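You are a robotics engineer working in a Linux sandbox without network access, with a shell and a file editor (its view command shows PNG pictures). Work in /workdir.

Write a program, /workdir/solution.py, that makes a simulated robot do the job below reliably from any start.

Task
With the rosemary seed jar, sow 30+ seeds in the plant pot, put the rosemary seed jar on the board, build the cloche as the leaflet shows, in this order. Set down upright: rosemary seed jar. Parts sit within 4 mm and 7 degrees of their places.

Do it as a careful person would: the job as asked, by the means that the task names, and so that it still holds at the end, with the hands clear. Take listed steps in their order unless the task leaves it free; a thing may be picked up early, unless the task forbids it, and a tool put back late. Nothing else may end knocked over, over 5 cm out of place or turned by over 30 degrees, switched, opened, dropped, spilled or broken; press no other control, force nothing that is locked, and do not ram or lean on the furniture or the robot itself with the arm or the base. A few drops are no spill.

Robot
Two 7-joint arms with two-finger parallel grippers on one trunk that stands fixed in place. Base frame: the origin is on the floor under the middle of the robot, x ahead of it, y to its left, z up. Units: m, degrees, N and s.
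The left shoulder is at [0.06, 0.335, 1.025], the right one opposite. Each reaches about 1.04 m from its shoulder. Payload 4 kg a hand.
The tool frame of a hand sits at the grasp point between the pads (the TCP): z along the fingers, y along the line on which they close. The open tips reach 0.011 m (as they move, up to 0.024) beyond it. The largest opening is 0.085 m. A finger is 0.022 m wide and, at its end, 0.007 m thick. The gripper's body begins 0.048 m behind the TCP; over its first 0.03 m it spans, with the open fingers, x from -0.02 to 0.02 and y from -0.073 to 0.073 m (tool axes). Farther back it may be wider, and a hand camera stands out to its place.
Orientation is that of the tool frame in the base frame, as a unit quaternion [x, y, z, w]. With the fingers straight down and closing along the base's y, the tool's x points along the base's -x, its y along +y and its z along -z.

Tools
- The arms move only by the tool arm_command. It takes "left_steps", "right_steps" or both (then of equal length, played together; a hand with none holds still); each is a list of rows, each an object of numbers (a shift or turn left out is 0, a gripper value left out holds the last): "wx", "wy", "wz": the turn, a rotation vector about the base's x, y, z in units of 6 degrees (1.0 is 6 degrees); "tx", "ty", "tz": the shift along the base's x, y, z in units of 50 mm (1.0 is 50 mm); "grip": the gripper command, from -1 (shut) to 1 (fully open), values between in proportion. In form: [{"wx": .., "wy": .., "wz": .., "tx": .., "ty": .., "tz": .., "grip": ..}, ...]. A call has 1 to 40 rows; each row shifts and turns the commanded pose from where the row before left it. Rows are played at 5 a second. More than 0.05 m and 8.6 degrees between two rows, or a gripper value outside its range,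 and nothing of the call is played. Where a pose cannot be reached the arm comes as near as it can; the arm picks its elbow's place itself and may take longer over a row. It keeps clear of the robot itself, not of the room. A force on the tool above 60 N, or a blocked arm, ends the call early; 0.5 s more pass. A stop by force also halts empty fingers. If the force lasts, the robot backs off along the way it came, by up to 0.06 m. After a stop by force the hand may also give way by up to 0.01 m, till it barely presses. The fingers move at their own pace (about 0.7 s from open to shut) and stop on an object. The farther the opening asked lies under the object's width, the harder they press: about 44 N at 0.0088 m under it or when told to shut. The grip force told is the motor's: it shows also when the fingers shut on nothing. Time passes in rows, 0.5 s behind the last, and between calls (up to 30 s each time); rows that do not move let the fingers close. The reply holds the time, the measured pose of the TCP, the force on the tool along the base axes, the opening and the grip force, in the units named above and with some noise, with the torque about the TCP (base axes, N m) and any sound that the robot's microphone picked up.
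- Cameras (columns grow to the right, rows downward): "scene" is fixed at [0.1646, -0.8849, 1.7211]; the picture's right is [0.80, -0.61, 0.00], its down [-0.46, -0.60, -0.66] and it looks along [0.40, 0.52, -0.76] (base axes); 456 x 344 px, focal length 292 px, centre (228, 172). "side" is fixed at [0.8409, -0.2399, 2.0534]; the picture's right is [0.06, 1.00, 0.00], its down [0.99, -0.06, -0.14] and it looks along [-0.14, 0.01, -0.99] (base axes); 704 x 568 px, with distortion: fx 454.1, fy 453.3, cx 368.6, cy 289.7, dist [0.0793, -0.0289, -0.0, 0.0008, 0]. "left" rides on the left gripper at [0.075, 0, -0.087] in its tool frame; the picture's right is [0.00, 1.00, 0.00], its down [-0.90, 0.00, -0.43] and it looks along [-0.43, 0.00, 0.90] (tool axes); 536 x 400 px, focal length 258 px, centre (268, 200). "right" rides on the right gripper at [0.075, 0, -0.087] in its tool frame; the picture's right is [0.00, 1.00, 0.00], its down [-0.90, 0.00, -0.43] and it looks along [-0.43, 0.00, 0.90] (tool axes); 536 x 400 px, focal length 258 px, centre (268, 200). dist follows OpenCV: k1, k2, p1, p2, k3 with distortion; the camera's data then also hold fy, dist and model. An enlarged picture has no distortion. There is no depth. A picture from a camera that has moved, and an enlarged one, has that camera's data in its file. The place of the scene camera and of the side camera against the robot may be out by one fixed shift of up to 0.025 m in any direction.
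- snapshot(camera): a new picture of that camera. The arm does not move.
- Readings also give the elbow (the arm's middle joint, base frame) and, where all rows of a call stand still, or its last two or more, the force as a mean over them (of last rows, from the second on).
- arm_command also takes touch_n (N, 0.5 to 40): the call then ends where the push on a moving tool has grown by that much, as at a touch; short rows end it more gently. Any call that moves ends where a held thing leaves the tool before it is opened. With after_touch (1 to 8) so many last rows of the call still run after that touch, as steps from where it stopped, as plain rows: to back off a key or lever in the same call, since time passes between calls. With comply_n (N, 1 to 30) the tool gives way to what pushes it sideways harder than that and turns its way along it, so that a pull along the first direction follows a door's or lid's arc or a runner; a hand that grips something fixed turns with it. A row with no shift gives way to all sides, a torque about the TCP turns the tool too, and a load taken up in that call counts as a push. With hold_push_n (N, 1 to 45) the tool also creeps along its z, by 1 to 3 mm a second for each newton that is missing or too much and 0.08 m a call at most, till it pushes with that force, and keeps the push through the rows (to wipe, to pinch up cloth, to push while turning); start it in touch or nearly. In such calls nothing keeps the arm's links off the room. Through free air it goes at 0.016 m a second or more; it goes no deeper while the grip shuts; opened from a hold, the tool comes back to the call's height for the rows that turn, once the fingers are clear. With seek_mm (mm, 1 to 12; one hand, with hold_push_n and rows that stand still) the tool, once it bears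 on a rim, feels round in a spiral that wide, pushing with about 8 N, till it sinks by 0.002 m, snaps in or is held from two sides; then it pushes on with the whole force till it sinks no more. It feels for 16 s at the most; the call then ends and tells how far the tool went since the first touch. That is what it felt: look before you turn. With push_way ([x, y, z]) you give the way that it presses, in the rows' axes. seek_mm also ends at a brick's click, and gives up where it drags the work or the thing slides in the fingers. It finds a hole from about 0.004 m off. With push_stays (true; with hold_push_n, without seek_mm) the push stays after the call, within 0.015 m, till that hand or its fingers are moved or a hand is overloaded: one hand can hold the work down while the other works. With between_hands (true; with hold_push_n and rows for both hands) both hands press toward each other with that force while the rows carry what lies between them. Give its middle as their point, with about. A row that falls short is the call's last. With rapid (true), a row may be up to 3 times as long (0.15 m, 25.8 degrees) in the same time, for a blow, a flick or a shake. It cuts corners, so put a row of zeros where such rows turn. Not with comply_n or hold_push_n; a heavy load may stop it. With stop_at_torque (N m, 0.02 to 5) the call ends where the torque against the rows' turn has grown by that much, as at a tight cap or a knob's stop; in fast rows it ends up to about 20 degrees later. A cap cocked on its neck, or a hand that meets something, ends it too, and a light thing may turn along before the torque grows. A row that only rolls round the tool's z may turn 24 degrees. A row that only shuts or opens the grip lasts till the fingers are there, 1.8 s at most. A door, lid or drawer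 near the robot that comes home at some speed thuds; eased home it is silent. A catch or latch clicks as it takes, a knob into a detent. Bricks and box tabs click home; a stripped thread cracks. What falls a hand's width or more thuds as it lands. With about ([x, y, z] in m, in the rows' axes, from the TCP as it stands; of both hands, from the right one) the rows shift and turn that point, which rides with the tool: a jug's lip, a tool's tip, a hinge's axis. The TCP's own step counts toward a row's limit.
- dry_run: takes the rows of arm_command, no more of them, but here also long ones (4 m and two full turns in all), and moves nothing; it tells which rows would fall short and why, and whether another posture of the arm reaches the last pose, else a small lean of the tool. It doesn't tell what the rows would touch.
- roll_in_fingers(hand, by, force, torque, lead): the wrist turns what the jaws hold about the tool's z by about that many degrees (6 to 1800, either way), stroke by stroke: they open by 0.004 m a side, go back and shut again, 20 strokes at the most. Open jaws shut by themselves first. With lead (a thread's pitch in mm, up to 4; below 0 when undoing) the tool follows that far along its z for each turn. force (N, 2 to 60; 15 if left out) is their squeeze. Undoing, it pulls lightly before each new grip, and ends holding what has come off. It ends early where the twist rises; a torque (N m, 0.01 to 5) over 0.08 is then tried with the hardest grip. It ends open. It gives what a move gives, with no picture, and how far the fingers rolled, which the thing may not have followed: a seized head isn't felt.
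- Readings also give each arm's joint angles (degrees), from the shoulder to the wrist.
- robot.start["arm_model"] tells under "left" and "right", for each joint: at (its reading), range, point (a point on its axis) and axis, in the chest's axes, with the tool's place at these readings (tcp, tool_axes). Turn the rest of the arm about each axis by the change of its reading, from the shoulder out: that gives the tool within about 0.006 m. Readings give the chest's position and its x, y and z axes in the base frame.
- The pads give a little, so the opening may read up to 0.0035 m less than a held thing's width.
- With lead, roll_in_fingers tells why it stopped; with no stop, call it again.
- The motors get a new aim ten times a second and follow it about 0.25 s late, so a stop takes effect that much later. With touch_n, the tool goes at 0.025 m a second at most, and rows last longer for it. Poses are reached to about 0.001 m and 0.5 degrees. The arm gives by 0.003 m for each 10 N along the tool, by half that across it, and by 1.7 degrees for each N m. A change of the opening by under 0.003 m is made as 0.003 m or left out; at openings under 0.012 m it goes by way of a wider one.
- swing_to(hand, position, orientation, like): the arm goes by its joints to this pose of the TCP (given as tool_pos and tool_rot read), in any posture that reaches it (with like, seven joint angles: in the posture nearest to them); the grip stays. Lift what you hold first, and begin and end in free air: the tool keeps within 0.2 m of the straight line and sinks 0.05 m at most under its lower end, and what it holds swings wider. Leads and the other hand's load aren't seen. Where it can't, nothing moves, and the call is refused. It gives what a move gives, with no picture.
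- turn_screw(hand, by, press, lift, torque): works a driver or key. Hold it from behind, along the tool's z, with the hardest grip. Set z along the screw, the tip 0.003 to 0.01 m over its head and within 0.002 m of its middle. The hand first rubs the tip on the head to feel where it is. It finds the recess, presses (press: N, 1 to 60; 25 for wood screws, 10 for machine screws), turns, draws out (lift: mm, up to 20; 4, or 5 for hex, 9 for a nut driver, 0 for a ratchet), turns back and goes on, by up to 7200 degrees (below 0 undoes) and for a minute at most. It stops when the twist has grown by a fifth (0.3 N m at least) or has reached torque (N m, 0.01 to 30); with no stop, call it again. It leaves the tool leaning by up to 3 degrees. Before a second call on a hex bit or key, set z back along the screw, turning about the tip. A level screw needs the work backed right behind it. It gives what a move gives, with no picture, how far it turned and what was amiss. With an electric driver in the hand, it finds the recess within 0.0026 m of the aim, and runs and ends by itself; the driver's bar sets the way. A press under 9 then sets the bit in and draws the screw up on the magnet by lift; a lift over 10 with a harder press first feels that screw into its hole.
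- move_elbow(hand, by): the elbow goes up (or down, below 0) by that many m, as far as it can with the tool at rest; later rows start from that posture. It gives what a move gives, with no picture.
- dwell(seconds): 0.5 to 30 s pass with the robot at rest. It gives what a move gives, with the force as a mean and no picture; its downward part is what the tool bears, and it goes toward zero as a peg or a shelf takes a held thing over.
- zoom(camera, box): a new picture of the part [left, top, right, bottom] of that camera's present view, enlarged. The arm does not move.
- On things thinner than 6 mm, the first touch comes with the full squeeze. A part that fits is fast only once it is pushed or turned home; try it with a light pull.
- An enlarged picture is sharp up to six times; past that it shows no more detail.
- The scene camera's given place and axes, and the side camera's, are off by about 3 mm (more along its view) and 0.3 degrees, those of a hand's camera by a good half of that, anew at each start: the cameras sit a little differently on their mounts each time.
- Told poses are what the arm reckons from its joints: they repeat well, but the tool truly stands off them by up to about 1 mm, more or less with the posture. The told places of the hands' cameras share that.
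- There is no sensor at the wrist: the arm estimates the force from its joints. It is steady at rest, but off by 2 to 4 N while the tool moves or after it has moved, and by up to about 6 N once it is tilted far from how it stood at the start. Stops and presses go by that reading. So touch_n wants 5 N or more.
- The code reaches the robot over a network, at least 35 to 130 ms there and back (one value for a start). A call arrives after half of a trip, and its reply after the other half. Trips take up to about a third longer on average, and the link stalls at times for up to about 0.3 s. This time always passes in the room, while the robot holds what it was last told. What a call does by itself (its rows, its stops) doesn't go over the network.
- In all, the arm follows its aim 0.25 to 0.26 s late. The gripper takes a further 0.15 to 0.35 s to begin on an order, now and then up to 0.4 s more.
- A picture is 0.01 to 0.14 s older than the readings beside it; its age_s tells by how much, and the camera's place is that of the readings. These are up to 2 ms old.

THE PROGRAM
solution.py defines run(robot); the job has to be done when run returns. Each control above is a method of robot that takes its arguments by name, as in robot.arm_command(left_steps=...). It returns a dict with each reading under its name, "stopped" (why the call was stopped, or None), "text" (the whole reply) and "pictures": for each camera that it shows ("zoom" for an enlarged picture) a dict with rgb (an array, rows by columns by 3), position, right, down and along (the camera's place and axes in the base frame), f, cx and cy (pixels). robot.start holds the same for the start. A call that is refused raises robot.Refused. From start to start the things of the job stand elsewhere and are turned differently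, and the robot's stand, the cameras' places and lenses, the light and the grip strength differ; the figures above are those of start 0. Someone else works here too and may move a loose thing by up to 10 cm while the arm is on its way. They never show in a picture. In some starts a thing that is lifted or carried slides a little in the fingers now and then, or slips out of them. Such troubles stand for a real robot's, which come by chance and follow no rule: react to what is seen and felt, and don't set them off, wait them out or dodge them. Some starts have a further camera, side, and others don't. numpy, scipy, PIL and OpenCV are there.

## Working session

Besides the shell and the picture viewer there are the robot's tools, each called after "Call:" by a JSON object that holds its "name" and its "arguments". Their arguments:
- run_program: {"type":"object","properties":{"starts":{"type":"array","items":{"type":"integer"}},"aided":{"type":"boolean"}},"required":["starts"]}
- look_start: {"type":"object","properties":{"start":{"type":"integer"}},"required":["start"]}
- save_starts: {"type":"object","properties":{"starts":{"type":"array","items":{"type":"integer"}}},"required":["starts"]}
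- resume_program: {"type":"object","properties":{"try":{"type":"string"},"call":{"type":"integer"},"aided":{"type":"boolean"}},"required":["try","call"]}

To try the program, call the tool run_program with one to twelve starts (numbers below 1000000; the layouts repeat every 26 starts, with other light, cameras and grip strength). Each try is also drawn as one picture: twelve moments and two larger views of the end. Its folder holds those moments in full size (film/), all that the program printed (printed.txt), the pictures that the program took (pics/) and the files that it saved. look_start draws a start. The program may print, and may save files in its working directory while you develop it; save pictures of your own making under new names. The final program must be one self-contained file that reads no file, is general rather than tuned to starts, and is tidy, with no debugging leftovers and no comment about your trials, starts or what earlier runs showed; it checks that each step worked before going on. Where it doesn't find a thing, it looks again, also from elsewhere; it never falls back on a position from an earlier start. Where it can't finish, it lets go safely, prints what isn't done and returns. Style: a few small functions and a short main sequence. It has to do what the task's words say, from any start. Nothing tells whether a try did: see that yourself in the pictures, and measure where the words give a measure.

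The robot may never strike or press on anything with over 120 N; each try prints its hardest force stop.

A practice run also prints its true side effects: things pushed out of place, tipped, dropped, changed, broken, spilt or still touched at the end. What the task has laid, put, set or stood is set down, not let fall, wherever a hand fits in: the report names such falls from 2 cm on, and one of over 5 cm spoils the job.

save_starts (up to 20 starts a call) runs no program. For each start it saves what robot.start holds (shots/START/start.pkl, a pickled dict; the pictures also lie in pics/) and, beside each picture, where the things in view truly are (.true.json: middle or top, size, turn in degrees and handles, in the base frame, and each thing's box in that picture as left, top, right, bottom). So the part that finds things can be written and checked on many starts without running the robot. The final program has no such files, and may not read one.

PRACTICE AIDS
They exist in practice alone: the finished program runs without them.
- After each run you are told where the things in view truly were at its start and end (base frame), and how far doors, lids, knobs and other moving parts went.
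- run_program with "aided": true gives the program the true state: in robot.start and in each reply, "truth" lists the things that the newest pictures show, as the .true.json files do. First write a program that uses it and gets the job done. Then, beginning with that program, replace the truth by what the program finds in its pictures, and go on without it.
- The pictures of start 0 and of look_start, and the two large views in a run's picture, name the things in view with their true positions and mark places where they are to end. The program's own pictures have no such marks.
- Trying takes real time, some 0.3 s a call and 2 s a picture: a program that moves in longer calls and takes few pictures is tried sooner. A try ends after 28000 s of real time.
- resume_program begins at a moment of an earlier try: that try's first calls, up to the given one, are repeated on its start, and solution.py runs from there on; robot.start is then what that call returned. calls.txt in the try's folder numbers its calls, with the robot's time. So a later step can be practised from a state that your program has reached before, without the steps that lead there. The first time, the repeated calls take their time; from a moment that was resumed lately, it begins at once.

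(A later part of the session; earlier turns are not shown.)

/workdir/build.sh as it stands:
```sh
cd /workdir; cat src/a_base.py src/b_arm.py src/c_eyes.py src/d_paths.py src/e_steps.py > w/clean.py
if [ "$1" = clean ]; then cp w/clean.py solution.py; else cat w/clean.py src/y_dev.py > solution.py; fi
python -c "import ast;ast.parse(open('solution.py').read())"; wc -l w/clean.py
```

```bash
cd /workdir; cat runs/066_start212/log.txt | cut -c1-170
```

```text
  484 c2 begin ('left', 'y-72 l28', ['l24', 'rinf', 'l12', 'r335', 'l13', 'r33'])
  488 c5   NOT 001_plug 0.11 0.00 d [-0.2 -9.0 3.6] err [58.8 25.0 3.6] 
  489 c6 PRINT Setback: the plug is not where it was.
  496 c8 begin ('left', 'y0 l36', ['l0', 'r0'])
  496 c13   see 003_dome 0.53 0.85 d [0.9 0.2 0.0] err [-0.1 0.2 0.0] 
  496 c14   see 004_plug 0.43 0.99 d [3.3 -1.1 0.0] err [0.3 -0.1 0.0] 
  516 c15 begin ('left', 'y-36 l15', ['l68', 'r1184', 'l320', 'r323', 'l930', 'r1140'])
  520 c18   NOT 005_plug 0.27 0.87 d [-0.6 1.5 -0.4] err [-0.3 1.4 -0.4] 
  521 c19 PRINT Setback: the plug is not where it was.
  541 c21 begin ('left', 'y0 l36', ['l2', 'r2'])
  541 c26   NOT 007_dome 0.26 0.63 d [2.0 -0.0 0.0] err [1.0 -0.0 0.0] 
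  541 c27   NOT 008_dome 0.14 0.81 d [0.6 -3.0 0.0] err [415.6 -395.0 0.0] 
  541 c28   NOT 009_dome 0.10 0.85 d [4.7 -1.7 0.0] err [251.7 -357.7 0.0] 
  541 c29   NOT 010_dome 0.16 0.34 d [1.1 0.5 0.0] err [28.1 16.5 0.0] 
  541 c30   see 011_plug 0.37 1.00 d [-1.2 -1.7 0.0] err [-0.2 -0.7 0.0] 
  548 c31 begin ('left', 'y0 l36', ['l0', 'r1'])
  548 c36   see 013_dome 0.53 0.90 d [1.3 0.8 0.0] err [0.3 0.8 0.0] 
  597 c38 begin ('right', 'y0 l70', ['l2', 'r1', 'l1'])
  598 c40   see 014_jar 0.55 0.90 d [2.0 0.2 0.0] err [2.0 0.2 0.0] 
  602 c42   see 015_jar 0.65 0.74 d [-0.4 -0.5 0.3] err [1.7 -0.3 0.3] 
  604 c44   see 016_jar 0.59 0.72 d [-0.8 0.0 0.2] err [0.9 -0.3 0.5] 
  606 c46   see 017_jar 0.57 0.76 d [-0.3 0.1 0.1] err [0.6 -0.2 0.6] 
  608 c48   see 018_jar 0.59 0.80 d [0.3 -0.1 -0.1] err [0.9 -0.3 0.5] 
  614 c53   see 019_held-jar 0.59 0.74 d [-0.2 -2.1 -0.1] err [0.8 -0.4 0.4] tilt 1.3/0 w 38.6 f 17.0
  627 c57   see 020_held-jar 0.58 1.00 d [0.6 1.9 -1.4] err [0.4 -0.1 1.8] tilt 1.3/1 w 38.2 f 15.6
  627 c57 bring_over ('y-48 l70', ['r0'])
  638 c62   see 021_held-jar 0.65 0.91 d [0.0 1.6 0.3] err [0.1 0.6 1.1] tilt 1.1/0 w 38.2 f 15.6
  644 c67 stop: stopped in row 9 (right hand): the force on the tool changed F [0.8, 2.4, 2.3] w 0.0382 []
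  644 c67 lower (True, 'foot 0.8094 aim 0.8030', [0.8, 2.4, 2.3])
  644 c68   see 022_held-jar 0.64 0.94 d [0.1 -0.2 0.1] err [0.0 0.8 1.5] tilt 0.2/1 w 38.2 f 15.5
  649 c71   see 023_jar 0.67 1.00 d [0.8 -2.3 0.2] err [1.6 -0.5 0.2] 
  649 c71 sits ('jar', True)
  679 c74 begin ('left', 'y-84 l28', ['l25', 'r1222', 'l12', 'r49', 'l17', 'r30', 'r1'])
  683 c77   see 024_plug 0.46 0.96 d [-0.5 1.0 -1.4] err [-0.7 0.3 -1.4] 
  684 c79   see 025_plug 0.46 0.97 d [0.1 -0.3 -0.5] err [-0.6 0.0 -1.9] 
  686 c81   see 026_plug 0.47 0.97 d [-0.3 1.7 0.6] err [-0.9 1.7 -1.3] 
  688 c83   see 027_plug 0.50 0.96 d [0.2 -1.3 -0.6] err [-0.7 0.4 -1.9] 
  693 c88   see 028_held-plug 0.46 0.90 d [0.2 0.6 0.5] err [-0.5 1.7 -1.3] tilt 0.0/0 w 37.8 f 23.5
  702 c92   see 029_held-plug 0.49 0.80 d [-0.2 -0.1 -0.1] err [-0.2 0.5 -0.9] tilt 0.3/0 w 37.1 f 29.2
  702 c92 bring_over ('y-58 l28', ['l11'])
  702 c93   see 030_held-dome 0.51 0.70 d [-0.8 0.5 -0.1] err [-0.5 1.2 -0.1] 
  710 c98 REBASE [0.1 -0.6 9.1] 0.9 [27.0, 35.0, -5.0, 68.0, -12.0, 52.0, -145.0]
  710 c98 lower (False, 'foot 0.9912 aim 0.9829', [-2.9, -4.6, 9.7])
  710 c99   see 031_held-plug 0.56 0.79 d [-0.0 0.3 -0.1] err [-0.1 1.1 -0.9] tilt 0.8/1 w 37.1 f 29.6
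  714 c101 REBASE [-0.5 0.5 -8.5] 0.8 [28.0, 35.0, -4.0, 62.0, -12.0, 59.0, -147.0]
  722 c104 REBASE [0.3 -0.1 17.0] 0.9 [28.0, 35.0, -4.0, 66.0, -13.0, 53.0, -145.0]
  724 c105 REBASE [-0.7 -0.1 -16.7] 0.9 [28.0, 35.0, -3.0, 59.0, -12.0, 62.0, -147.0]
  726 c107   see 032_plug 0.58 0.96 d [1.1 -0.9 -1.7] err [0.6 1.3 -1.8] 
  726 c107 sits ('plug', True)
  726 c107 PRINT Done
  728 c108 END pot [-1.0 1.0] z -0 tilt 0
  728 c108 END stake [-1.0 -1.5] z -0 tilt 2
  728 c108 END thermometer [-1.0 -3.5] z -1 tilt 4
  728 c108 END dome [-1.0 1.0] z -0 tilt 0
  728 c108 END plug [-1.0 0.0] z -0 tilt 0
```

View /workdir/runs/066_start212/film.png

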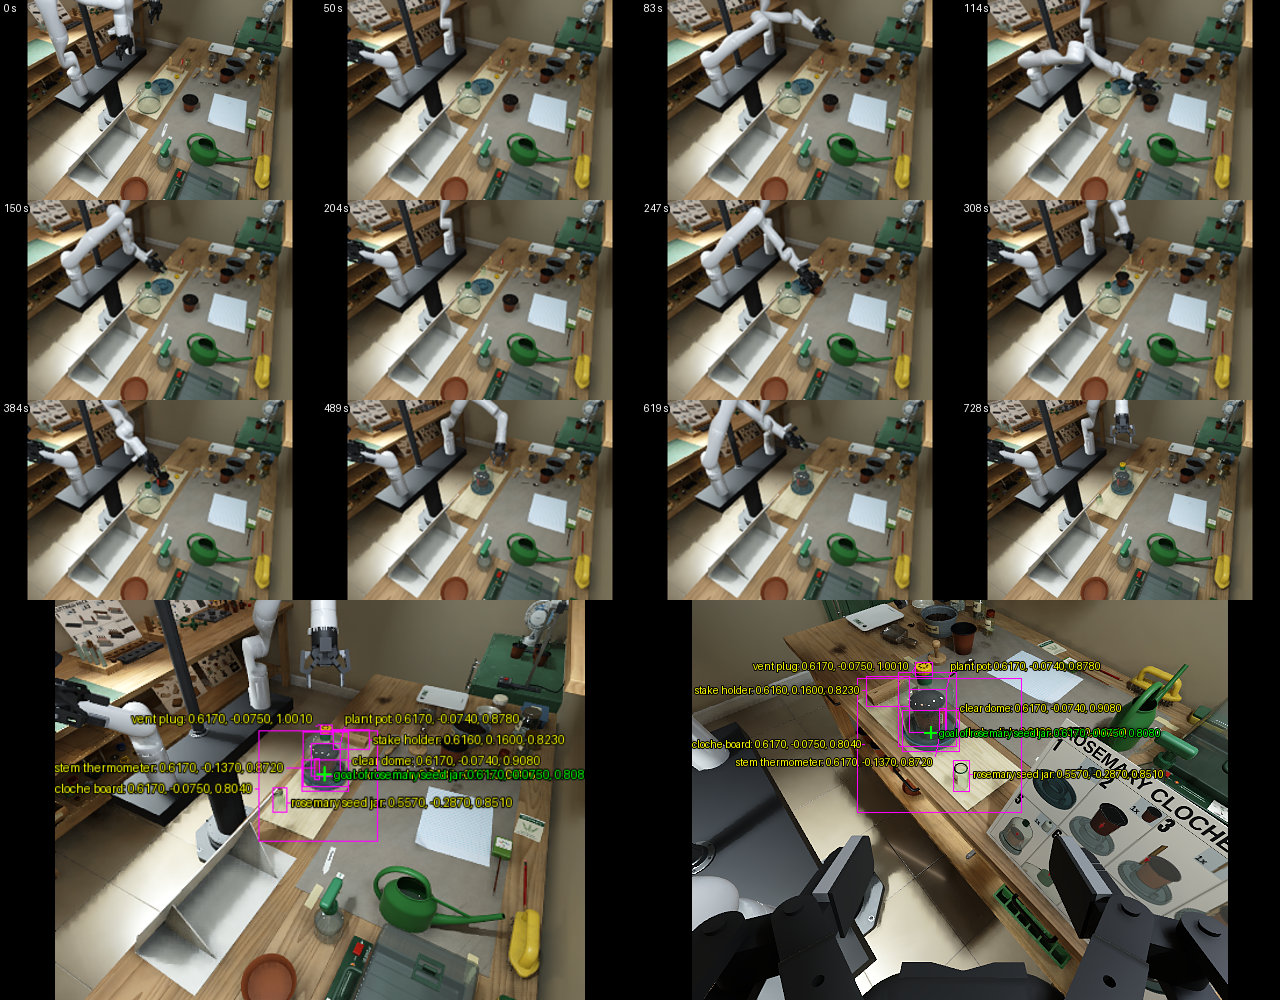

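```bash
cd /workdir; bash build.sh clean; awk 'length>120' solution.py | wc -l; grep -nE "pickle|open\(|truth|imwrite|log\(|BLOB" solution.py; python -m pyflakes solution.py 2>&1 | head; cp solution.py w/solution_067.py; rm -rf w/src_067; cp -r src w/src_067; md5sum solution.py; for s in 234 237 239 241 243 245 247 249 251 253 255 257; do echo -n "$s:$((s%26)) "; done; cat w/off.py w/seeds.py
```

```text
1262 w/clean.py
0
python3.13: No module named pyflakes
29927bd383343d37d76727368ee06708  solution.py
234:0 237:3 239:5 241:7 243:9 245:11 247:13 249:15 251:17 253:19 255:21 257:23 import numpy as np,sys
# start, dish x y yaw, pot, stake, thermometer, dome, plug (mm)
for l in sys.stdin:
    v=list(map(float,l.split()))
    if not v: continue
    d=np.array(v[1:3]); h=np.array([np.cos(np.radians(v[3])),np.sin(np.radians(v[3]))]); P=np.array(v[4:]).reshape(5,2)
    print(int(v[0]),dict(zip(('pot','stake','therm','dome','plug'),[round(float(np.linalg.norm(p-d-u*58.5*h)),1) for p,u in zip(P,(0,-1,1,0,0))])))
import sys,glob,json,os,cv2,numpy as np
ims=[]
for d in sorted(glob.glob(f'/workdir/runs/{sys.argv[1]}_start*')):
    P=[(f,json.load(open(f))) for f in sorted(glob.glob(d+'/pics/*zoom.json'))]
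    k=[i for i,(f,p) in enumerate(P) if abs(p['position'][2]-1.0824)<0.003 and abs(p['along'][0]-0.18)<0.01 and abs(p['along'][1])<0.02][0]
    im=cv2.imread(P[k-1][0].replace('.json','.png'))[20:380,88:448]; im=(255*(im/255)**0.7).astype(np.uint8)
    cv2.putText(im,d[-3:],(3,16),0,0.6,(0,255,255),2); ims.append(im)
while len(ims)%4: ims.append(0*ims[0])
cv2.imwrite('/workdir/w/a.png',np.vstack([np.hstack(ims[i:i+4]) for i in range(0,len(ims),4)]))
```

Call:
{"name": "run_program", "arguments": {"starts": [234,237,239,241,243,245,247,249,251,253,255,257]}}

```text
start 234: the program ran to its end; ended at 617 s after 296 calls; force stops 0; side effects: none; picture: runs/067_start234/film.png
truly, at the start (base frame, m): rosemary seed jar middle [0.697, 0.279, 0.843], turned -76.0 degrees; plant pot middle [0.924, -0.106, 0.846], turned 79.0 degrees; board top [0.656, -0.09, 0.808], turned -92.0 degrees; cloche dish middle [0.656, -0.09, 0.826], turned -92.0 degrees; plant stake middle [0.618, 0.144, 0.869], turned -92.0 degrees; stem thermometer middle [0.711, 0.146, 0.869], turned -92.0 degrees; clear dome middle [0.65, -0.285, 0.901], turned -92.0 degrees; vent plug middle [0.711, 0.058, 0.82], turned -92.0 degrees; cloche board middle [0.656, -0.09, 0.804], turned -92.0 degrees
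truly, at the end (base frame, m): rosemary seed jar middle [0.598, 0.046, 0.851], turned -101.0 degrees; plant pot middle [0.656, -0.09, 0.878], turned 77.0 degrees; cloche dish middle [0.657, -0.09, 0.826], turned -92.0 degrees; plant stake middle [0.658, -0.03, 0.872], turned -92.0 degrees; stem thermometer middle [0.656, -0.151, 0.872], turned -103.0 degrees; clear dome middle [0.655, -0.09, 0.908], turned -44.0 degrees; vent plug middle [0.656, -0.09, 1.001], turned -57.0 degrees; cloche board middle [0.656, -0.091, 0.804], turned -92.0 degrees; stake holder middle [0.664, 0.144, 0.823], turned -92.0 degrees
truly, parts that move: seed drawer slides from 0 (shut) to 300 (open) mm: 0 at the start, 0 to 0 on the way, 0 at the end; label drawer slides from 0 (shut) to 300 (open) mm: 0 at the start, 0 to 0 on the way, 0 at the end; kitchen scale tare button slides from 0 (shut) to 2 (open) mm: -0 at the start, -0 to -0 on the way, -0 at the end; mister trigger turns from 0 (shut) to 20 (open) degrees: -0 at the start, -0 to -0 on the way, -0 at the end
Setback: the plug is not where it was.
Done: the seeds are sown, the jar is on the board and the cloche is built.

start 237: the program ran to its end; ended at 514 s after 258 calls; force stops 0; side effects: none; picture: runs/067_start237/film.png
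truly, at the start (base frame, m): rosemary seed jar middle [0.65, 0.39, 0.843], turned -87.0 degrees; plant pot middle [0.877, -0.103, 0.846], turned -118.0 degrees; board top [0.616, 0.029, 0.808], turned -91.0 degrees; cloche dish middle [0.616, 0.029, 0.826], turned -91.0 degrees; plant stake middle [0.577, 0.263, 0.869], turned -91.0 degrees; stem thermometer middle [0.67, 0.265, 0.869], turned -91.0 degrees; clear dome middle [0.612, -0.166, 0.901], turned -91.0 degrees; vent plug middle [0.67, 0.178, 0.82], turned -91.0 degrees; stake holder middle [0.622, 0.264, 0.823], turned -91.0 degrees; cloche board middle [0.616, 0.029, 0.804], turned -91.0 degrees; wooden dibber middle [0.785, 0.351, 0.813], turned 82.0 degrees
truly, at the end (base frame, m): rosemary seed jar middle [0.559, 0.18, 0.851], turned 9.0 degrees; plant pot middle [0.615, 0.03, 0.878], turned -118.0 degrees; board top [0.617, 0.029, 0.808], turned -91.0 degrees; cloche dish middle [0.617, 0.029, 0.826], turned -91.0 degrees; plant stake middle [0.618, 0.087, 0.872], turned -91.0 degrees; stem thermometer middle [0.614, -0.033, 0.872], turned -94.0 degrees; clear dome middle [0.616, 0.029, 0.908], turned -55.0 degrees; vent plug middle [0.617, 0.029, 1.001], turned -104.0 degrees; cloche board middle [0.617, 0.029, 0.804], turned -91.0 degrees; stake holder middle [0.622, 0.264, 0.823], turned -91.0 degrees
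truly, parts that move: seed drawer slides from 0 (shut) to 300 (open) mm: 0 at the start, 0 to 0 on the way, 0 at the end; kitchen scale tare button slides from 0 (shut) to 2 (open) mm: -0 at the start, -0 to -0 on the way, -0 at the end; mister nozzle turns from 0 (shut) to 90 (open) degrees: 90 at the start, 90 to 90 on the way, 90 at the end; mister trigger turns from 0 (shut) to 20 (open) degrees: -0 at the start, -0 to -0 on the way, -0 at the end; propagator switch turns from -12 (shut) to 12 (open) degrees: -12 at the start, -12 to -12 on the way, -12 at the end; label drawer slides from 0 (shut) to 300 (open) mm: 0 at the start, 0 to 0 on the way, 0 at the end
Done: the seeds are sown, the jar is on the board and the cloche is built.

start 239: the program ran to its end; ended at 571 s after 284 calls; force stops 0; side effects: none; picture: runs/067_start239/film.png
truly, at the start (base frame, m): rosemary seed jar middle [0.673, 0.323, 0.843], turned -82.0 degrees; plant pot middle [0.883, -0.199, 0.846], turned 139.0 degrees; board top [0.653, -0.031, 0.808], turned -91.0 degrees; cloche dish middle [0.653, -0.031, 0.826], turned -91.0 degrees; plant stake middle [0.613, 0.202, 0.869], turned -91.0 degrees; stem thermometer middle [0.705, 0.205, 0.869], turned -91.0 degrees; clear dome middle [0.649, -0.226, 0.901], turned -91.0 degrees; vent plug middle [0.706, 0.118, 0.82], turned -91.0 degrees; cloche leaflet middle [0.665, -0.656, 0.933], turned -88.0 degrees; stake holder middle [0.658, 0.204, 0.823], turned -91.0 degrees
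truly, at the end (base frame, m): rosemary seed jar middle [0.596, 0.091, 0.851], turned -125.0 degrees; plant pot middle [0.654, -0.032, 0.878], turned 151.0 degrees; board top [0.653, -0.031, 0.808], turned -91.0 degrees; cloche dish middle [0.653, -0.032, 0.826], turned -91.0 degrees; plant stake middle [0.654, 0.027, 0.872], turned -91.0 degrees; stem thermometer middle [0.652, -0.093, 0.872], turned -104.0 degrees; clear dome middle [0.655, -0.031, 0.908], turned -103.0 degrees; vent plug middle [0.655, -0.031, 1.001], turned -80.0 degrees; cloche board middle [0.653, -0.031, 0.804], turned -91.0 degrees; stake holder middle [0.658, 0.204, 0.823], turned -91.0 degrees
truly, parts that move: seed drawer slides from 0 (shut) to 300 (open) mm: 0 at the start, 0 to 0 on the way, 0 at the end; label drawer slides from 0 (shut) to 300 (open) mm: 0 at the start, 0 to 0 on the way, 0 at the end; mister nozzle turns from 0 (shut) to 90 (open) degrees: 90 at the start, 90 to 90 on the way, 90 at the end; mister trigger turns from 0 (shut) to 20 (open) degrees: -0 at the start, -0 to -0 on the way, -0 at the end; propagator switch turns from -12 (shut) to 12 (open) degrees: -12 at the start, -12 to -12 on the way, -12 at the end
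Setback: the dome is not where it was.
Done: the seeds are sown, the jar is on the board and the cloche is built.

start 241: the program ran to its end; ended at 482 s after 260 calls; force stops 0; side effects: pot broken; picture: runs/067_start241/film.png
truly, at the start (base frame, m): rosemary seed jar middle [0.605, 0.307, 0.843], turned -77.0 degrees; plant pot middle [0.84, -0.025, 0.846], turned 120.0 degrees; board top [0.559, -0.049, 0.808], turned -89.0 degrees; cloche dish middle [0.559, -0.049, 0.826], turned -89.0 degrees; plant stake middle [0.51, 0.183, 0.869], turned -89.0 degrees; stem thermometer middle [0.603, 0.189, 0.869], turned -89.0 degrees; clear dome middle [0.563, -0.244, 0.901], turned -89.0 degrees; vent plug middle [0.607, 0.102, 0.82], turned -89.0 degrees; stake holder middle [0.555, 0.186, 0.823], turned -89.0 degrees; cloche board middle [0.559, -0.049, 0.804], turned -89.0 degrees
truly, at the end (base frame, m): rosemary seed jar middle [0.499, 0.101, 0.851], turned 12.0 degrees; plant pot middle [0.558, -0.05, 0.878], turned 123.0 degrees; board top [0.559, -0.049, 0.808], turned -89.0 degrees; cloche dish middle [0.56, -0.049, 0.826], turned -89.0 degrees; plant stake middle [0.558, 0.01, 0.872], turned -88.0 degrees; stem thermometer middle [0.563, -0.106, 0.872], turned -105.0 degrees; clear dome middle [0.561, -0.049, 0.908], turned -58.0 degrees; vent plug middle [0.562, -0.049, 1.001], turned -101.0 degrees; cloche board middle [0.559, -0.049, 0.804], turned -89.0 degrees; stake holder middle [0.555, 0.186, 0.823], turned -89.0 degrees; cloche leaflet middle [0.563, -0.631, 0.933], turned -87.0 degrees
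truly, parts that move: seed drawer slides from 0 (shut) to 300 (open) mm: 0 at the start, 0 to 0 on the way, 0 at the end; kitchen scale tare button slides from 0 (shut) to 2 (open) mm: -0 at the start, -0 to -0 on the way, -0 at the end; label drawer slides from 0 (shut) to 300 (open) mm: 0 at the start, 0 to 0 on the way, 0 at the end; mister nozzle turns from 0 (shut) to 90 (open) degrees: 90 at the start, 90 to 90 on the way, 90 at the end; mister trigger turns from 0 (shut) to 20 (open) degrees: -0 at the start, -0 to -0 on the way, -0 at the end
Done: the seeds are sown, the jar is on the board and the cloche is built.

start 243: the program ran to its end; ended at 504 s after 261 calls; force stops 0; side effects: none; picture: runs/067_start243/film.png
truly, at the start (base frame, m): rosemary seed jar middle [0.669, 0.338, 0.843], turned -96.0 degrees; plant pot middle [0.851, -0.023, 0.846], turned 71.0 degrees; board top [0.626, -0.018, 0.808], turned -90.0 degrees; cloche dish middle [0.626, -0.018, 0.826], turned -90.0 degrees; plant stake middle [0.582, 0.216, 0.869], turned -90.0 degrees; stem thermometer middle [0.675, 0.22, 0.869], turned -90.0 degrees; clear dome middle [0.624, -0.213, 0.901], turned -90.0 degrees; vent plug middle [0.677, 0.132, 0.82], turned -90.0 degrees; cloche board middle [0.626, -0.018, 0.804], turned -90.0 degrees; stake holder middle [0.627, 0.217, 0.823], turned -90.0 degrees
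truly, at the end (base frame, m): rosemary seed jar middle [0.564, 0.118, 0.851], turned -106.0 degrees; plant pot middle [0.625, -0.017, 0.878], turned 71.0 degrees; board top [0.626, -0.018, 0.808], turned -90.0 degrees; cloche dish middle [0.626, -0.018, 0.826], turned -90.0 degrees; plant stake middle [0.626, 0.042, 0.872], turned -89.0 degrees; stem thermometer middle [0.623, -0.079, 0.872], turned -93.0 degrees; clear dome middle [0.627, -0.016, 0.908], turned -90.0 degrees; vent plug middle [0.627, -0.017, 1.001], turned -78.0 degrees; cloche board middle [0.626, -0.018, 0.804], turned -90.0 degrees; stake holder middle [0.627, 0.218, 0.823], turned -90.0 degrees
truly, parts that move: seed drawer slides from 0 (shut) to 300 (open) mm: 0 at the start, 0 to 0 on the way, 0 at the end; label drawer slides from 0 (shut) to 300 (open) mm: 0 at the start, 0 to 0 on the way, 0 at the end; mister nozzle turns from 0 (shut) to 90 (open) degrees: 90 at the start, 90 to 90 on the way, 90 at the end; mister trigger turns from 0 (shut) to 20 (open) degrees: -0 at the start, -0 to -0 on the way, -0 at the end
Done: the seeds are sown, the jar is on the board and the cloche is built.

start 245: the program ran to its end; ended at 507 s after 266 calls; force stops 0; side effects: none; picture: runs/067_start245/film.png
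truly, at the start (base frame, m): rosemary seed jar middle [0.578, 0.326, 0.843], turned -79.0 degrees; plant pot middle [0.856, 0.03, 0.846], turned -174.0 degrees; board top [0.575, -0.032, 0.808], turned -89.0 degrees; cloche dish middle [0.575, -0.032, 0.826], turned -89.0 degrees; plant stake middle [0.527, 0.2, 0.869], turned -89.0 degrees; stem thermometer middle [0.62, 0.206, 0.869], turned -89.0 degrees; clear dome middle [0.577, -0.227, 0.901], turned -89.0 degrees; vent plug middle [0.623, 0.118, 0.82], turned -89.0 degrees; cloche board middle [0.575, -0.032, 0.804], turned -89.0 degrees; stake holder middle [0.572, 0.203, 0.823], turned -89.0 degrees; label drawer middle [0.621, -0.05, 0.689], slid to 0.0 (shut 0.0, open 0.3)
truly, at the end (base frame, m): rosemary seed jar middle [0.512, 0.102, 0.851], turned -102.0 degrees; plant pot middle [0.576, -0.031, 0.878], turned -174.0 degrees; board top [0.575, -0.032, 0.808], turned -89.0 degrees; cloche dish middle [0.575, -0.032, 0.826], turned -89.0 degrees; plant stake middle [0.574, 0.025, 0.872], turned -89.0 degrees; stem thermometer middle [0.574, -0.093, 0.872], turned -107.0 degrees; clear dome middle [0.576, -0.032, 0.908], turned -66.0 degrees; vent plug middle [0.577, -0.032, 1.001], turned -90.0 degrees; cloche board middle [0.575, -0.032, 0.804], turned -89.0 degrees; stake holder middle [0.573, 0.203, 0.823], turned -89.0 degrees; cloche leaflet middle [0.564, -0.665, 0.933], turned -88.0 degrees
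truly, parts that move: label drawer slides from 0 (shut) to 300 (open) mm: 0 at the start, 0 to 0 on the way, 0 at the end; seed drawer slides from 0 (shut) to 300 (open) mm: 0 at the start, 0 to 0 on the way, 0 at the end; kitchen scale tare button slides from 0 (shut) to 2 (open) mm: -0 at the start, -0 to -0 on the way, -0 at the end; mister nozzle turns from 0 (shut) to 90 (open) degrees: 90 at the start, 90 to 90 on the way, 90 at the end; mister trigger turns from 0 (shut) to 20 (open) degrees: -0 at the start, -0 to -0 on the way, -0 at the end
Done: the seeds are sown, the jar is on the board and the cloche is built.

start 247: the program ran to its end; ended at 472 s after 253 calls; force stops 0; side effects: none; picture: runs/067_start247/film.png
truly, at the start (base frame, m): rosemary seed jar middle [0.669, 0.433, 0.843], turned -89.0 degrees; plant pot middle [0.948, 0.147, 0.846], turned 90.0 degrees; board top [0.67, 0.033, 0.808], turned -88.0 degrees; cloche dish middle [0.67, 0.033, 0.826], turned -88.0 degrees; plant stake middle [0.618, 0.265, 0.869], turned -88.0 degrees; stem thermometer middle [0.711, 0.272, 0.869], turned -88.0 degrees; clear dome middle [0.676, -0.162, 0.901], turned -88.0 degrees; vent plug middle [0.716, 0.185, 0.82], turned -88.0 degrees; cloche leaflet middle [0.662, -0.495, 0.933], turned -87.0 degrees; stake holder middle [0.663, 0.268, 0.823], turned -88.0 degrees; cloche board middle [0.67, 0.033, 0.804], turned -88.0 degrees; cloth drawer middle [0.721, -0.48, 0.689], slid to 0.0 (shut 0.0, open 0.3)
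truly, at the end (base frame, m): rosemary seed jar middle [0.607, 0.185, 0.851], turned -6.0 degrees; plant pot middle [0.671, 0.034, 0.878], turned 103.0 degrees; board top [0.67, 0.033, 0.808], turned -88.0 degrees; cloche dish middle [0.671, 0.033, 0.826], turned -88.0 degrees; plant stake middle [0.669, 0.092, 0.872], turned -87.0 degrees; stem thermometer middle [0.673, -0.028, 0.872], turned -106.0 degrees; clear dome middle [0.672, 0.033, 0.908], turned -76.0 degrees; vent plug middle [0.672, 0.032, 1.001], turned -76.0 degrees; cloche board middle [0.67, 0.033, 0.804], turned -88.0 degrees; stake holder middle [0.663, 0.268, 0.823], turned -88.0 degrees
truly, parts that move: cloth drawer slides from 0 (shut) to 300 (open) mm: 0 at the start, 0 to 0 on the way, 0 at the end; seed drawer slides from 0 (shut) to 300 (open) mm: 0 at the start, 0 to 0 on the way, 0 at the end; label drawer slides from 0 (shut) to 300 (open) mm: 0 at the start, 0 to 0 on the way, 0 at the end; mister nozzle turns from 0 (shut) to 90 (open) degrees: 90 at the start, 90 to 90 on the way, 90 at the end; mister trigger turns from 0 (shut) to 20 (open) degrees: -0 at the start, -0 to -0 on the way, -0 at the end
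Done: the seeds are sown, the jar is on the board and the cloche is built.

start 249: the program ran to its end; ended at 508 s after 264 calls; force stops 0; side effects: none; picture: runs/067_start249/film.png
truly, at the start (base frame, m): rosemary seed jar middle [0.597, 0.304, 0.843], turned -80.0 degrees; plant pot middle [0.814, -0.128, 0.846], turned 147.0 degrees; board top [0.566, -0.055, 0.808], turned -90.0 degrees; cloche dish middle [0.566, -0.055, 0.826], turned -90.0 degrees; plant stake middle [0.521, 0.178, 0.869], turned -90.0 degrees; stem thermometer middle [0.614, 0.183, 0.869], turned -90.0 degrees; clear dome middle [0.566, -0.25, 0.901], turned -90.0 degrees; vent plug middle [0.616, 0.095, 0.82], turned -90.0 degrees; cloche board middle [0.566, -0.055, 0.804], turned -90.0 degrees; stake holder middle [0.566, 0.18, 0.823], turned -90.0 degrees; label drawer middle [0.621, -0.05, 0.689], slid to 0.0 (shut 0.0, open 0.3); wooden dibber middle [0.735, 0.251, 0.813], turned 82.0 degrees
truly, at the end (base frame, m): rosemary seed jar middle [0.507, 0.081, 0.851], turned -104.0 degrees; plant pot middle [0.565, -0.055, 0.878], turned 159.0 degrees; board top [0.566, -0.055, 0.808], turned -90.0 degrees; cloche dish middle [0.566, -0.055, 0.826], turned -90.0 degrees; plant stake middle [0.566, 0.004, 0.872], turned -90.0 degrees; stem thermometer middle [0.566, -0.116, 0.872], turned -107.0 degrees; clear dome middle [0.566, -0.054, 0.908], turned -66.0 degrees; vent plug middle [0.566, -0.055, 1.001], turned -102.0 degrees; cloche board middle [0.566, -0.055, 0.804], turned -90.0 degrees; stake holder middle [0.566, 0.18, 0.823], turned -90.0 degrees
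truly, parts that move: label drawer slides from 0 (shut) to 300 (open) mm: 0 at the start, 0 to 0 on the way, 0 at the end; seed drawer slides from 0 (shut) to 300 (open) mm: 0 at the start, 0 to 0 on the way, 0 at the end; mister nozzle turns from 0 (shut) to 90 (open) degrees: 90 at the start, 90 to 90 on the way, 90 at the end; mister trigger turns from 0 (shut) to 20 (open) degrees: -0 at the start, -0 to -0 on the way, -0 at the end
Done: the seeds are sown, the jar is on the board and the cloche is built.

start 251: the program ran to its end; ended at 510 s after 264 calls; force stops 0; side effects: none; picture: runs/067_start251/film.png
truly, at the start (base frame, m): rosemary seed jar middle [0.626, 0.253, 0.843], turned -86.0 degrees; plant pot middle [0.791, -0.174, 0.846], turned 148.0 degrees; board top [0.562, -0.096, 0.808], turned -91.0 degrees; cloche dish middle [0.562, -0.096, 0.826], turned -91.0 degrees; plant stake middle [0.522, 0.137, 0.869], turned -91.0 degrees; stem thermometer middle [0.615, 0.14, 0.869], turned -91.0 degrees; clear dome middle [0.557, -0.291, 0.901], turned -91.0 degrees; vent plug middle [0.615, 0.052, 0.82], turned -91.0 degrees; cloche board middle [0.562, -0.096, 0.804], turned -91.0 degrees; stake holder middle [0.567, 0.139, 0.823], turned -91.0 degrees; label drawer middle [0.621, -0.1, 0.689], slid to 0.0 (shut 0.0, open 0.3)
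truly, at the end (base frame, m): rosemary seed jar middle [0.505, 0.036, 0.851], turned -86.0 degrees; plant pot middle [0.561, -0.097, 0.878], turned 174.0 degrees; board top [0.562, -0.096, 0.808], turned -91.0 degrees; cloche dish middle [0.562, -0.097, 0.826], turned -91.0 degrees; plant stake middle [0.563, -0.039, 0.872], turned -92.0 degrees; stem thermometer middle [0.563, -0.157, 0.872], turned -100.0 degrees; clear dome middle [0.561, -0.098, 0.908], turned -67.0 degrees; vent plug middle [0.561, -0.098, 1.001], turned -92.0 degrees; cloche board middle [0.562, -0.096, 0.804], turned -91.0 degrees; stake holder middle [0.567, 0.139, 0.823], turned -91.0 degrees
truly, parts that move: label drawer slides from 0 (shut) to 300 (open) mm: 0 at the start, 0 to 0 on the way, 0 at the end; seed drawer slides from 0 (shut) to 300 (open) mm: 0 at the start, 0 to 0 on the way, 0 at the end; mister nozzle turns from 0 (shut) to 90 (open) degrees: 90 at the start, 90 to 90 on the way, 90 at the end; mister trigger turns from 0 (shut) to 20 (open) degrees: -0 at the start, -0 to -0 on the way, -0 at the end
Done: the seeds are sown, the jar is on the board and the cloche is built.

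start 253: the program ran to its end; ended at 531 s after 257 calls; force stops 0; side effects: none; picture: runs/067_start253/film.png
truly, at the start (base frame, m): rosemary seed jar middle [0.648, 0.411, 0.843], turned -83.0 degrees; plant pot middle [0.89, -0.119, 0.846], turned 83.0 degrees; board top [0.623, 0.007, 0.808], turned -92.0 degrees; cloche dish middle [0.623, 0.007, 0.826], turned -92.0 degrees; plant stake middle [0.584, 0.241, 0.869], turned -92.0 degrees; stem thermometer middle [0.677, 0.243, 0.869], turned -91.0 degrees; clear dome middle [0.618, -0.188, 0.901], turned -92.0 degrees; vent plug middle [0.677, 0.156, 0.82], turned -92.0 degrees; cloche leaflet middle [0.611, -0.59, 0.933], turned -87.0 degrees; cloth drawer middle [0.671, -0.48, 0.689], slid to 0.0 (shut 0.0, open 0.3); stake holder middle [0.629, 0.242, 0.823], turned -92.0 degrees; pot saucer middle [0.825, -0.61, 0.812], turned -90.0 degrees
truly, at the end (base frame, m): rosemary seed jar middle [0.566, 0.146, 0.851], turned -107.0 degrees; plant pot middle [0.623, 0.008, 0.878], turned 84.0 degrees; board top [0.623, 0.007, 0.808], turned -92.0 degrees; cloche dish middle [0.624, 0.007, 0.826], turned -91.0 degrees; plant stake middle [0.625, 0.065, 0.872], turned -91.0 degrees; stem thermometer middle [0.622, -0.055, 0.872], turned -82.0 degrees; clear dome middle [0.622, 0.007, 0.908], turned -77.0 degrees; vent plug middle [0.622, 0.007, 1.001], turned -104.0 degrees; cloche board middle [0.623, 0.007, 0.804], turned -92.0 degrees; stake holder middle [0.63, 0.246, 0.823], turned -89.0 degrees
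truly, parts that move: cloth drawer slides from 0 (shut) to 300 (open) mm: 0 at the start, 0 to 0 on the way, 0 at the end; seed drawer slides from 0 (shut) to 300 (open) mm: 0 at the start, 0 to 0 on the way, 0 at the end; label drawer slides from 0 (shut) to 300 (open) mm: 0 at the start, 0 to 0 on the way, 0 at the end; kitchen scale tare button slides from 0 (shut) to 2 (open) mm: -0 at the start, -0 to -0 on the way, -0 at the end; mister nozzle turns from 0 (shut) to 90 (open) degrees: 90 at the start, 90 to 90 on the way, 90 at the end; mister trigger turns from 0 (shut) to 20 (open) degrees: -0 at the start, -0 to -0 on the way, -0 at the end
Done: the seeds are sown, the jar is on the board and the cloche is built.

start 255: the program ran to its end; ended at 513 s after 275 calls; force stops 0; side effects: none; picture: runs/067_start255/film.png
truly, at the start (base frame, m): rosemary seed jar middle [0.651, 0.405, 0.843], turned -90.0 degrees; plant pot middle [0.882, -0.076, 0.846], turned -137.0 degrees; board top [0.617, 0.039, 0.808], turned 87.0 degrees; cloche dish middle [0.617, 0.039, 0.826], turned 87.0 degrees; plant stake middle [0.65, -0.2, 0.869], turned 87.0 degrees; stem thermometer middle [0.563, -0.196, 0.869], turned 87.0 degrees; clear dome middle [0.626, 0.234, 0.901], turned 87.0 degrees; vent plug middle [0.56, -0.108, 0.82], turned 87.0 degrees; stake holder middle [0.606, -0.195, 0.823], turned 87.0 degrees; cloche board middle [0.617, 0.039, 0.804], turned 87.0 degrees; wooden dibber middle [0.785, 0.351, 0.813], turned 82.0 degrees
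truly, at the end (base frame, m): rosemary seed jar middle [0.628, -0.112, 0.851], turned -89.0 degrees; plant pot middle [0.617, 0.039, 0.878], turned -138.0 degrees; board top [0.617, 0.039, 0.808], turned 87.0 degrees; cloche dish middle [0.617, 0.04, 0.826], turned 87.0 degrees; plant stake middle [0.614, -0.019, 0.872], turned 87.0 degrees; stem thermometer middle [0.621, 0.101, 0.872], turned 86.0 degrees; clear dome middle [0.618, 0.04, 0.908], turned 63.0 degrees; vent plug middle [0.618, 0.04, 1.001], turned 87.0 degrees; cloche board middle [0.617, 0.039, 0.804], turned 87.0 degrees; stake holder middle [0.606, -0.195, 0.823], turned 87.0 degrees
truly, parts that move: seed drawer slides from 0 (shut) to 300 (open) mm: 0 at the start, 0 to 0 on the way, 0 at the end; kitchen scale tare button slides from 0 (shut) to 2 (open) mm: -0 at the start, -0 to -0 on the way, -0 at the end; label drawer slides from 0 (shut) to 300 (open) mm: 0 at the start, 0 to 0 on the way, 0 at the end; mister nozzle turns from 0 (shut) to 90 (open) degrees: 90 at the start, 90 to 90 on the way, 90 at the end; mister trigger turns from 0 (shut) to 20 (open) degrees: -0 at the start, -0 to -0 on the way, -0 at the end; cloth drawer slides from 0 (shut) to 300 (open) mm: 0 at the start, 0 to 0 on the way, 0 at the end
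Setback: the plug is not where it was.
Done: the seeds are sown, the jar is on the board and the cloche is built.

start 257: the program ran to its end; ended at 532 s after 271 calls; force stops 0; side effects: none; picture: runs/067_start257/film.png
truly, at the start (base frame, m): rosemary seed jar middle [0.661, 0.225, 0.843], turned -88.0 degrees; plant pot middle [0.828, -0.019, 0.846], turned -112.0 degrees; board top [0.609, -0.116, 0.808], turned -91.0 degrees; cloche dish middle [0.609, -0.116, 0.826], turned -91.0 degrees; plant stake middle [0.567, 0.117, 0.869], turned -91.0 degrees; stem thermometer middle [0.66, 0.12, 0.869], turned -91.0 degrees; clear dome middle [0.606, -0.311, 0.901], turned -91.0 degrees; vent plug middle [0.661, 0.033, 0.82], turned -91.0 degrees; stake holder middle [0.613, 0.118, 0.823], turned -91.0 degrees; cloche board middle [0.609, -0.116, 0.804], turned -91.0 degrees
truly, at the end (base frame, m): rosemary seed jar middle [0.552, 0.018, 0.851], turned -100.0 degrees; plant pot middle [0.609, -0.116, 0.878], turned -113.0 degrees; board top [0.609, -0.117, 0.808], turned -91.0 degrees; cloche dish middle [0.609, -0.117, 0.826], turned -91.0 degrees; plant stake middle [0.61, -0.058, 0.872], turned -91.0 degrees; stem thermometer middle [0.609, -0.178, 0.872], turned -104.0 degrees; clear dome middle [0.609, -0.117, 0.908], turned -78.0 degrees; vent plug middle [0.609, -0.118, 1.001], turned -103.0 degrees; cloche board middle [0.609, -0.117, 0.804], turned -91.0 degrees; stake holder middle [0.613, 0.118, 0.823], turned -91.0 degrees
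truly, parts that move: seed drawer slides from 0 (shut) to 300 (open) mm: 0 at the start, 0 to 0 on the way, 0 at the end; label drawer slides from 0 (shut) to 300 (open) mm: 0 at the start, 0 to 0 on the way, 0 at the end; mister nozzle turns from 0 (shut) to 90 (open) degrees: 90 at the start, 90 to 90 on the way, 90 at the end; mister trigger turns from 0 (shut) to 20 (open) degrees: -0 at the start, -0 to -0 on the way, -0 at the end
Setback: the plug is not where it was.
Done: the seeds are sown, the jar is on the board and the cloche is built.
```

```bash
cd /workdir; ls runs/067_start241 | head -20; cat runs/067_start241/printed.txt; cat w/cp.py w/pm.py; awk '{printf "%s:%s:%s  ", $1,$2,substr($4,1,5)} END{print ""}' runs/067_start241/calls.txt; ls runs/067_start241/pics | head -5; cat runs/067_start241/pics/$(ls runs/067_start241/pics | grep json | sed -n 50p)
```

```text
calls.txt
film
film.png
pics
printed.txt
solution.py
Done: the seeds are sown, the jar is on the board and the cloche is built.
import sys,os
d=sys.argv[1]
z=[int(l.split()[0]) for l in open(f'/workdir/runs/{d}/calls.txt') if l.strip().endswith('zoom')]
p=sorted(int(f[:3]) for f in os.listdir(f'/workdir/runs/{d}/pics') if f.endswith('zoom.png'))
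m=dict(zip(z,p)); print(' '.join(str(m[int(c)]) for c in sys.argv[2:]))
import sys,cv2,numpy as np
# python w/pm.py RUNDIR COLS SIZE n n n
d,cols,size=sys.argv[1],int(sys.argv[2]),int(sys.argv[3]); ims=[]
for n in sys.argv[4:]:
    im=cv2.imread(f'/workdir/runs/{d}/pics/{int(n):03d}_zoom.png'); im=(255*(im/255)**0.8).astype(np.uint8)
    im=cv2.resize(im,(size,size*3//4),interpolation=cv2.INTER_AREA); cv2.putText(im,n,(3,14),0,0.5,(0,255,255),1); ims.append(im)
while len(ims)%cols: ims.append(0*ims[0])
cv2.imwrite('/workdir/w/o.png',np.vstack([np.hstack(ims[i:i+cols]) for i in range(0,len(ims),cols)]))
1:2.1:arm_c  2:6.8:swing  3:15.9:swing  4:15.9:zoom  5:16.0:zoom  6:16.1:zoom  7:16.1:zoom  8:17.5:zoom  9:18.0:zoom  10:18.8:zoom  11:20.0:zoom  12:20.4:zoom  13:22.2:zoom  14:23.2:zoom  15:24.1:zoom  16:25.4:zoom  17:48.3:swing  18:49.0:arm_c  19:49.1:zoom  20:53.1:arm_c  21:53.2:zoom  22:55.3:arm_c  23:55.4:zoom  24:57.2:arm_c  25:57.2:zoom  26:59.0:arm_c  27:59.1:zoom  28:60.3:arm_c  29:62.3:arm_c  30:63.7:dwell  31:65.1:arm_c  32:65.2:zoom  33:70.4:arm_c  34:83.1:arm_c  35:83.8:arm_c  36:83.9:zoom  37:86.3:arm_c  38:88.0:arm_c  39:89.6:arm_c  40:91.2:arm_c  41:92.8:arm_c  42:92.8:zoom  43:94.8:arm_c  44:96.4:arm_c  45:97.9:arm_c  46:100.3:arm_c  47:102.7:arm_c  48:105.1:arm_c  49:106.7:dwell  50:108.1:arm_c  51:109.6:arm_c  52:111.0:arm_c  53:112.3:arm_c  54:114.5:arm_c  55:115.8:arm_c  56:117.2:arm_c  57:118.6:arm_c  58:120.7:arm_c  59:120.8:zoom  60:128.5:arm_c  61:129.3:arm_c  62:129.4:zoom  63:137.8:arm_c  64:138.6:arm_c  65:139.3:arm_c  66:140.1:arm_c  67:140.2:zoom  68:141.6:arm_c  69:142.3:arm_c  70:143.1:arm_c  71:143.9:arm_c  72:146.1:arm_c  73:146.1:zoom  74:148.3:arm_c  75:150.8:arm_c  76:150.9:zoom  77:155.1:arm_c  78:165.8:swing  79:165.9:zoom  80:166.3:zoom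  81:169.5:swing  82:172.1:arm_c  83:172.2:zoom  84:175.4:arm_c  85:180.3:swing  86:181.0:arm_c  87:181.1:zoom  88:184.8:arm_c  89:184.9:zoom  90:187.0:arm_c  91:187.1:zoom  92:189.0:arm_c  93:189.1:zoom  94:191.1:arm_c  95:191.2:zoom  96:192.3:arm_c  97:193.5:arm_c  98:194.9:dwell  99:196.1:arm_c  100:197.3:dwell  101:197.4:zoom  102:200.0:arm_c  103:200.1:zoom  104:201.2:arm_c  105:202.5:dwell  106:202.6:zoom  107:207.2:arm_c  108:215.8:arm_c  109:224.4:arm_c  110:226.8:arm_c  111:227.5:arm_c  112:227.6:zoom  113:229.0:arm_c  114:229.7:arm_c  115:230.5:arm_c  116:231.3:arm_c  117:231.3:zoom  118:232.2:zoom  119:233.6:arm_c  120:234.4:arm_c  121:235.1:arm_c  122:235.9:arm_c  123:240.5:arm_c  124:240.6:zoom  125:242.2:arm_c  126:244.6:arm_c  127:247.2:arm_c  128:247.3:zoom  129:251.0:arm_c  130:264.8:swing  131:266.1:arm_c  132:268.3:arm_c  133:268.4:zoom  134:270.4:arm_c  135:270.4:zoom  136:272.2:arm_c  137:272.3:zoom  138:273.8:arm_c  139:273.9:zoom  140:275.0:arm_c  141:276.4:arm_c  142:277.8:dwell  143:279.9:arm_c  144:280.0:zoom  145:282.8:arm_c  146:286.4:arm_c  147:287.2:arm_c  148:287.2:zoom  149:291.4:arm_c  150:292.2:arm_c  151:292.9:arm_c  152:293.7:arm_c  153:293.8:zoom  154:294.1:zoom  155:295.0:arm_c  156:300.8:arm_c  157:302.0:arm_c  158:303.7:arm_c  159:303.8:zoom  160:306.4:arm_c  161:309.8:swing  162:310.7:arm_c  163:312.9:arm_c  164:313.0:zoom  165:314.6:arm_c  166:314.7:zoom  167:316.4:arm_c  168:316.4:zoom  169:317.8:arm_c  170:317.9:zoom  171:318.9:arm_c  172:320.3:arm_c  173:321.6:dwell  174:323.8:arm_c  175:323.9:zoom  176:327.3:arm_c  177:333.1:arm_c  178:333.9:arm_c  179:333.9:zoom  180:338.6:arm_c  181:339.3:arm_c  182:340.1:arm_c  183:340.2:zoom  184:340.8:zoom  185:341.8:arm_c  186:342.5:arm_c  187:343.3:arm_c  188:349.3:arm_c  189:350.4:arm_c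  190:352.2:arm_c  191:352.3:zoom  192:354.9:arm_c  193:364.3:swing  194:368.2:swing  195:369.4:arm_c  196:371.0:arm_c  197:371.0:zoom  198:373.0:arm_c  199:373.1:zoom  200:374.9:arm_c  201:374.9:zoom  202:376.5:arm_c  203:376.6:zoom  204:377.8:arm_c  205:379.2:arm_c  206:380.6:dwell  207:381.9:arm_c  208:382.0:zoom  209:385.8:arm_c  210:389.8:arm_c  211:390.6:arm_c  212:390.7:zoom  213:391.4:zoom  214:392.3:arm_c  215:398.9:arm_c  216:399.9:arm_c  217:400.7:arm_c  218:401.4:arm_c  219:402.2:arm_c  220:405.3:arm_c  221:406.7:arm_c  222:408.4:arm_c  223:408.5:zoom  224:410.8:arm_c  225:419.2:swing  226:431.3:swing  227:432.5:arm_c  228:435.4:arm_c  229:435.5:zoom  230:437.2:arm_c  231:437.3:zoom  232:438.9:arm_c  233:438.9:zoom  234:440.5:arm_c  235:440.6:zoom  236:441.6:arm_c  237:443.6:arm_c  238:445.0:dwell  239:446.4:arm_c  240:446.4:zoom  241:451.3:arm_c  242:454.7:arm_c  243:455.5:arm_c  244:455.6:zoom  245:455.9:zoom  246:457.5:arm_c  247:458.3:arm_c  248:459.0:arm_c  249:459.8:arm_c  250:463.8:arm_c  251:463.8:zoom  252:465.7:arm_c  253:467.5:arm_c  254:469.0:arm_c  255:470.0:arm_c  256:475.8:arm_c  257:477.9:arm_c  258:479.9:arm_c  259:480.0:zoom  260:481.9:arm_c  
000_left.json
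000_left.png
000_right.json
000_right.png
000_scene.json
{"position": [0.4044, 0.1836, 0.9922], "right": [-0.017, 0.9999, 0.0031], "down": [0.7017, 0.0097, 0.7125], "along": [0.7123, 0.0142, -0.7017], "f": 649.1, "cx": 270.5, "cy": 264.2, "age_s": 0.043}
```

View /workdir/runs/067_start241/film.png

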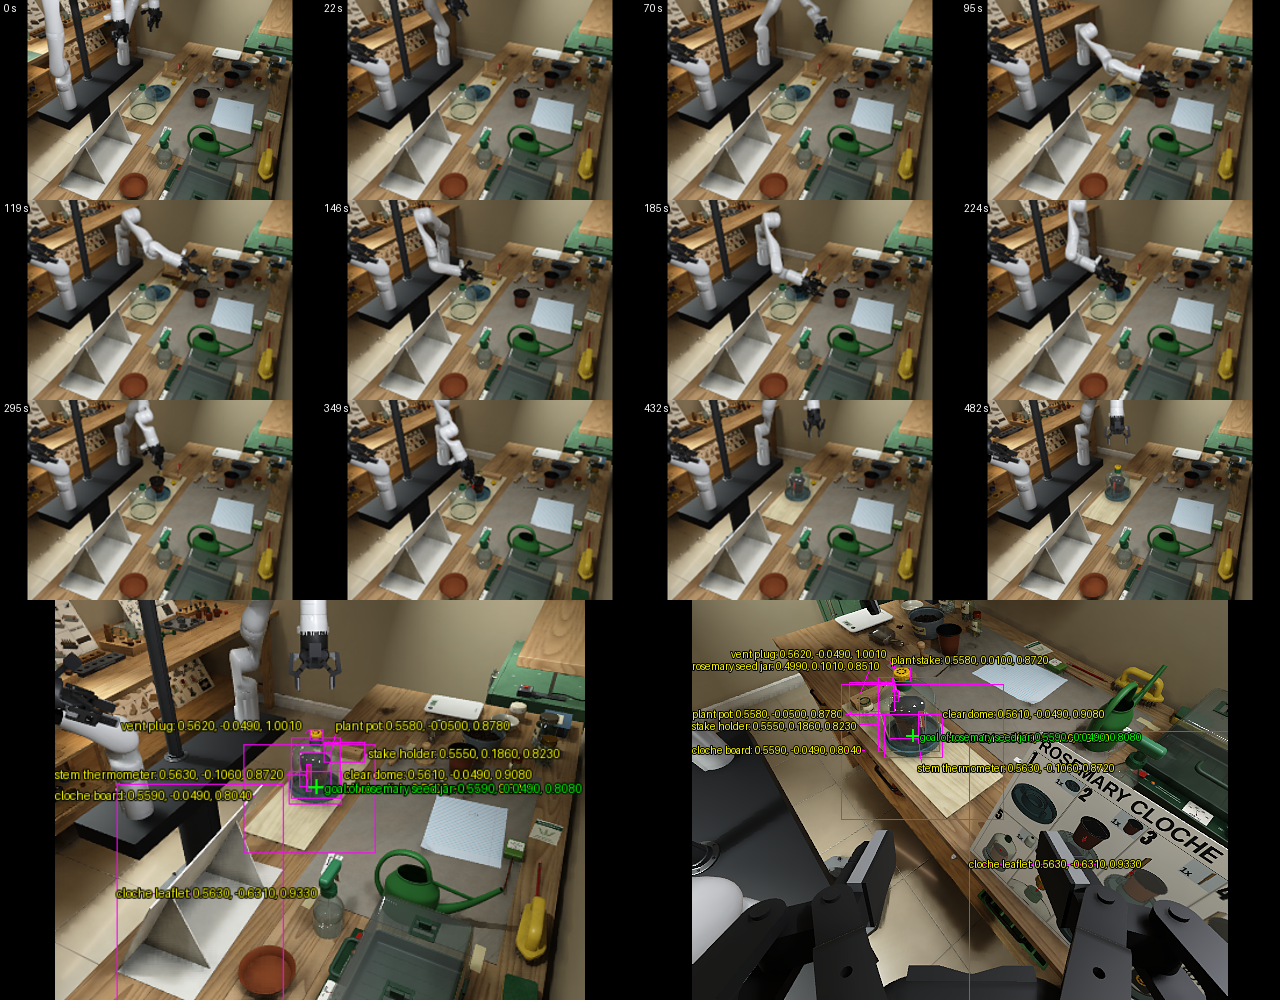

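```bash
cd /workdir; python w/pm.py 067_start241 4 400 $(python w/cp.py 067_start241 87 91 95 101 103 106 112 118 124 128 154 184); grep -h "held-pot" runs/05*_start*/log.txt runs/061*/log.txt runs/064*/log.txt 2>/dev/null | awk '{print $(NF-2), $NF}' | sort -k2 -n | awk '{a[NR]=$0} END{for(i=1;i<=NR;i+=int(NR/25)+1) print a[i]; print a[NR]}'; grep -l "broken" runs/*/*.txt | head
```

```text
77.2 0.6
77.2 1.1
77.2 1.3
77.2 1.6
77.5 2.5
77.5 2.9
78.5 3.1
77.6 3.5
77.5 3.7
77.6 3.8
77.6 3.9
77.7 4.0
77.3 4.2
78.5 4.2
78.1 4.3
78.1 4.4
78.8 4.5
77.5 4.7
79.2 4.8
77.9 5.4
75.6 7.3
75.5 8.6
75.5 8.6
```

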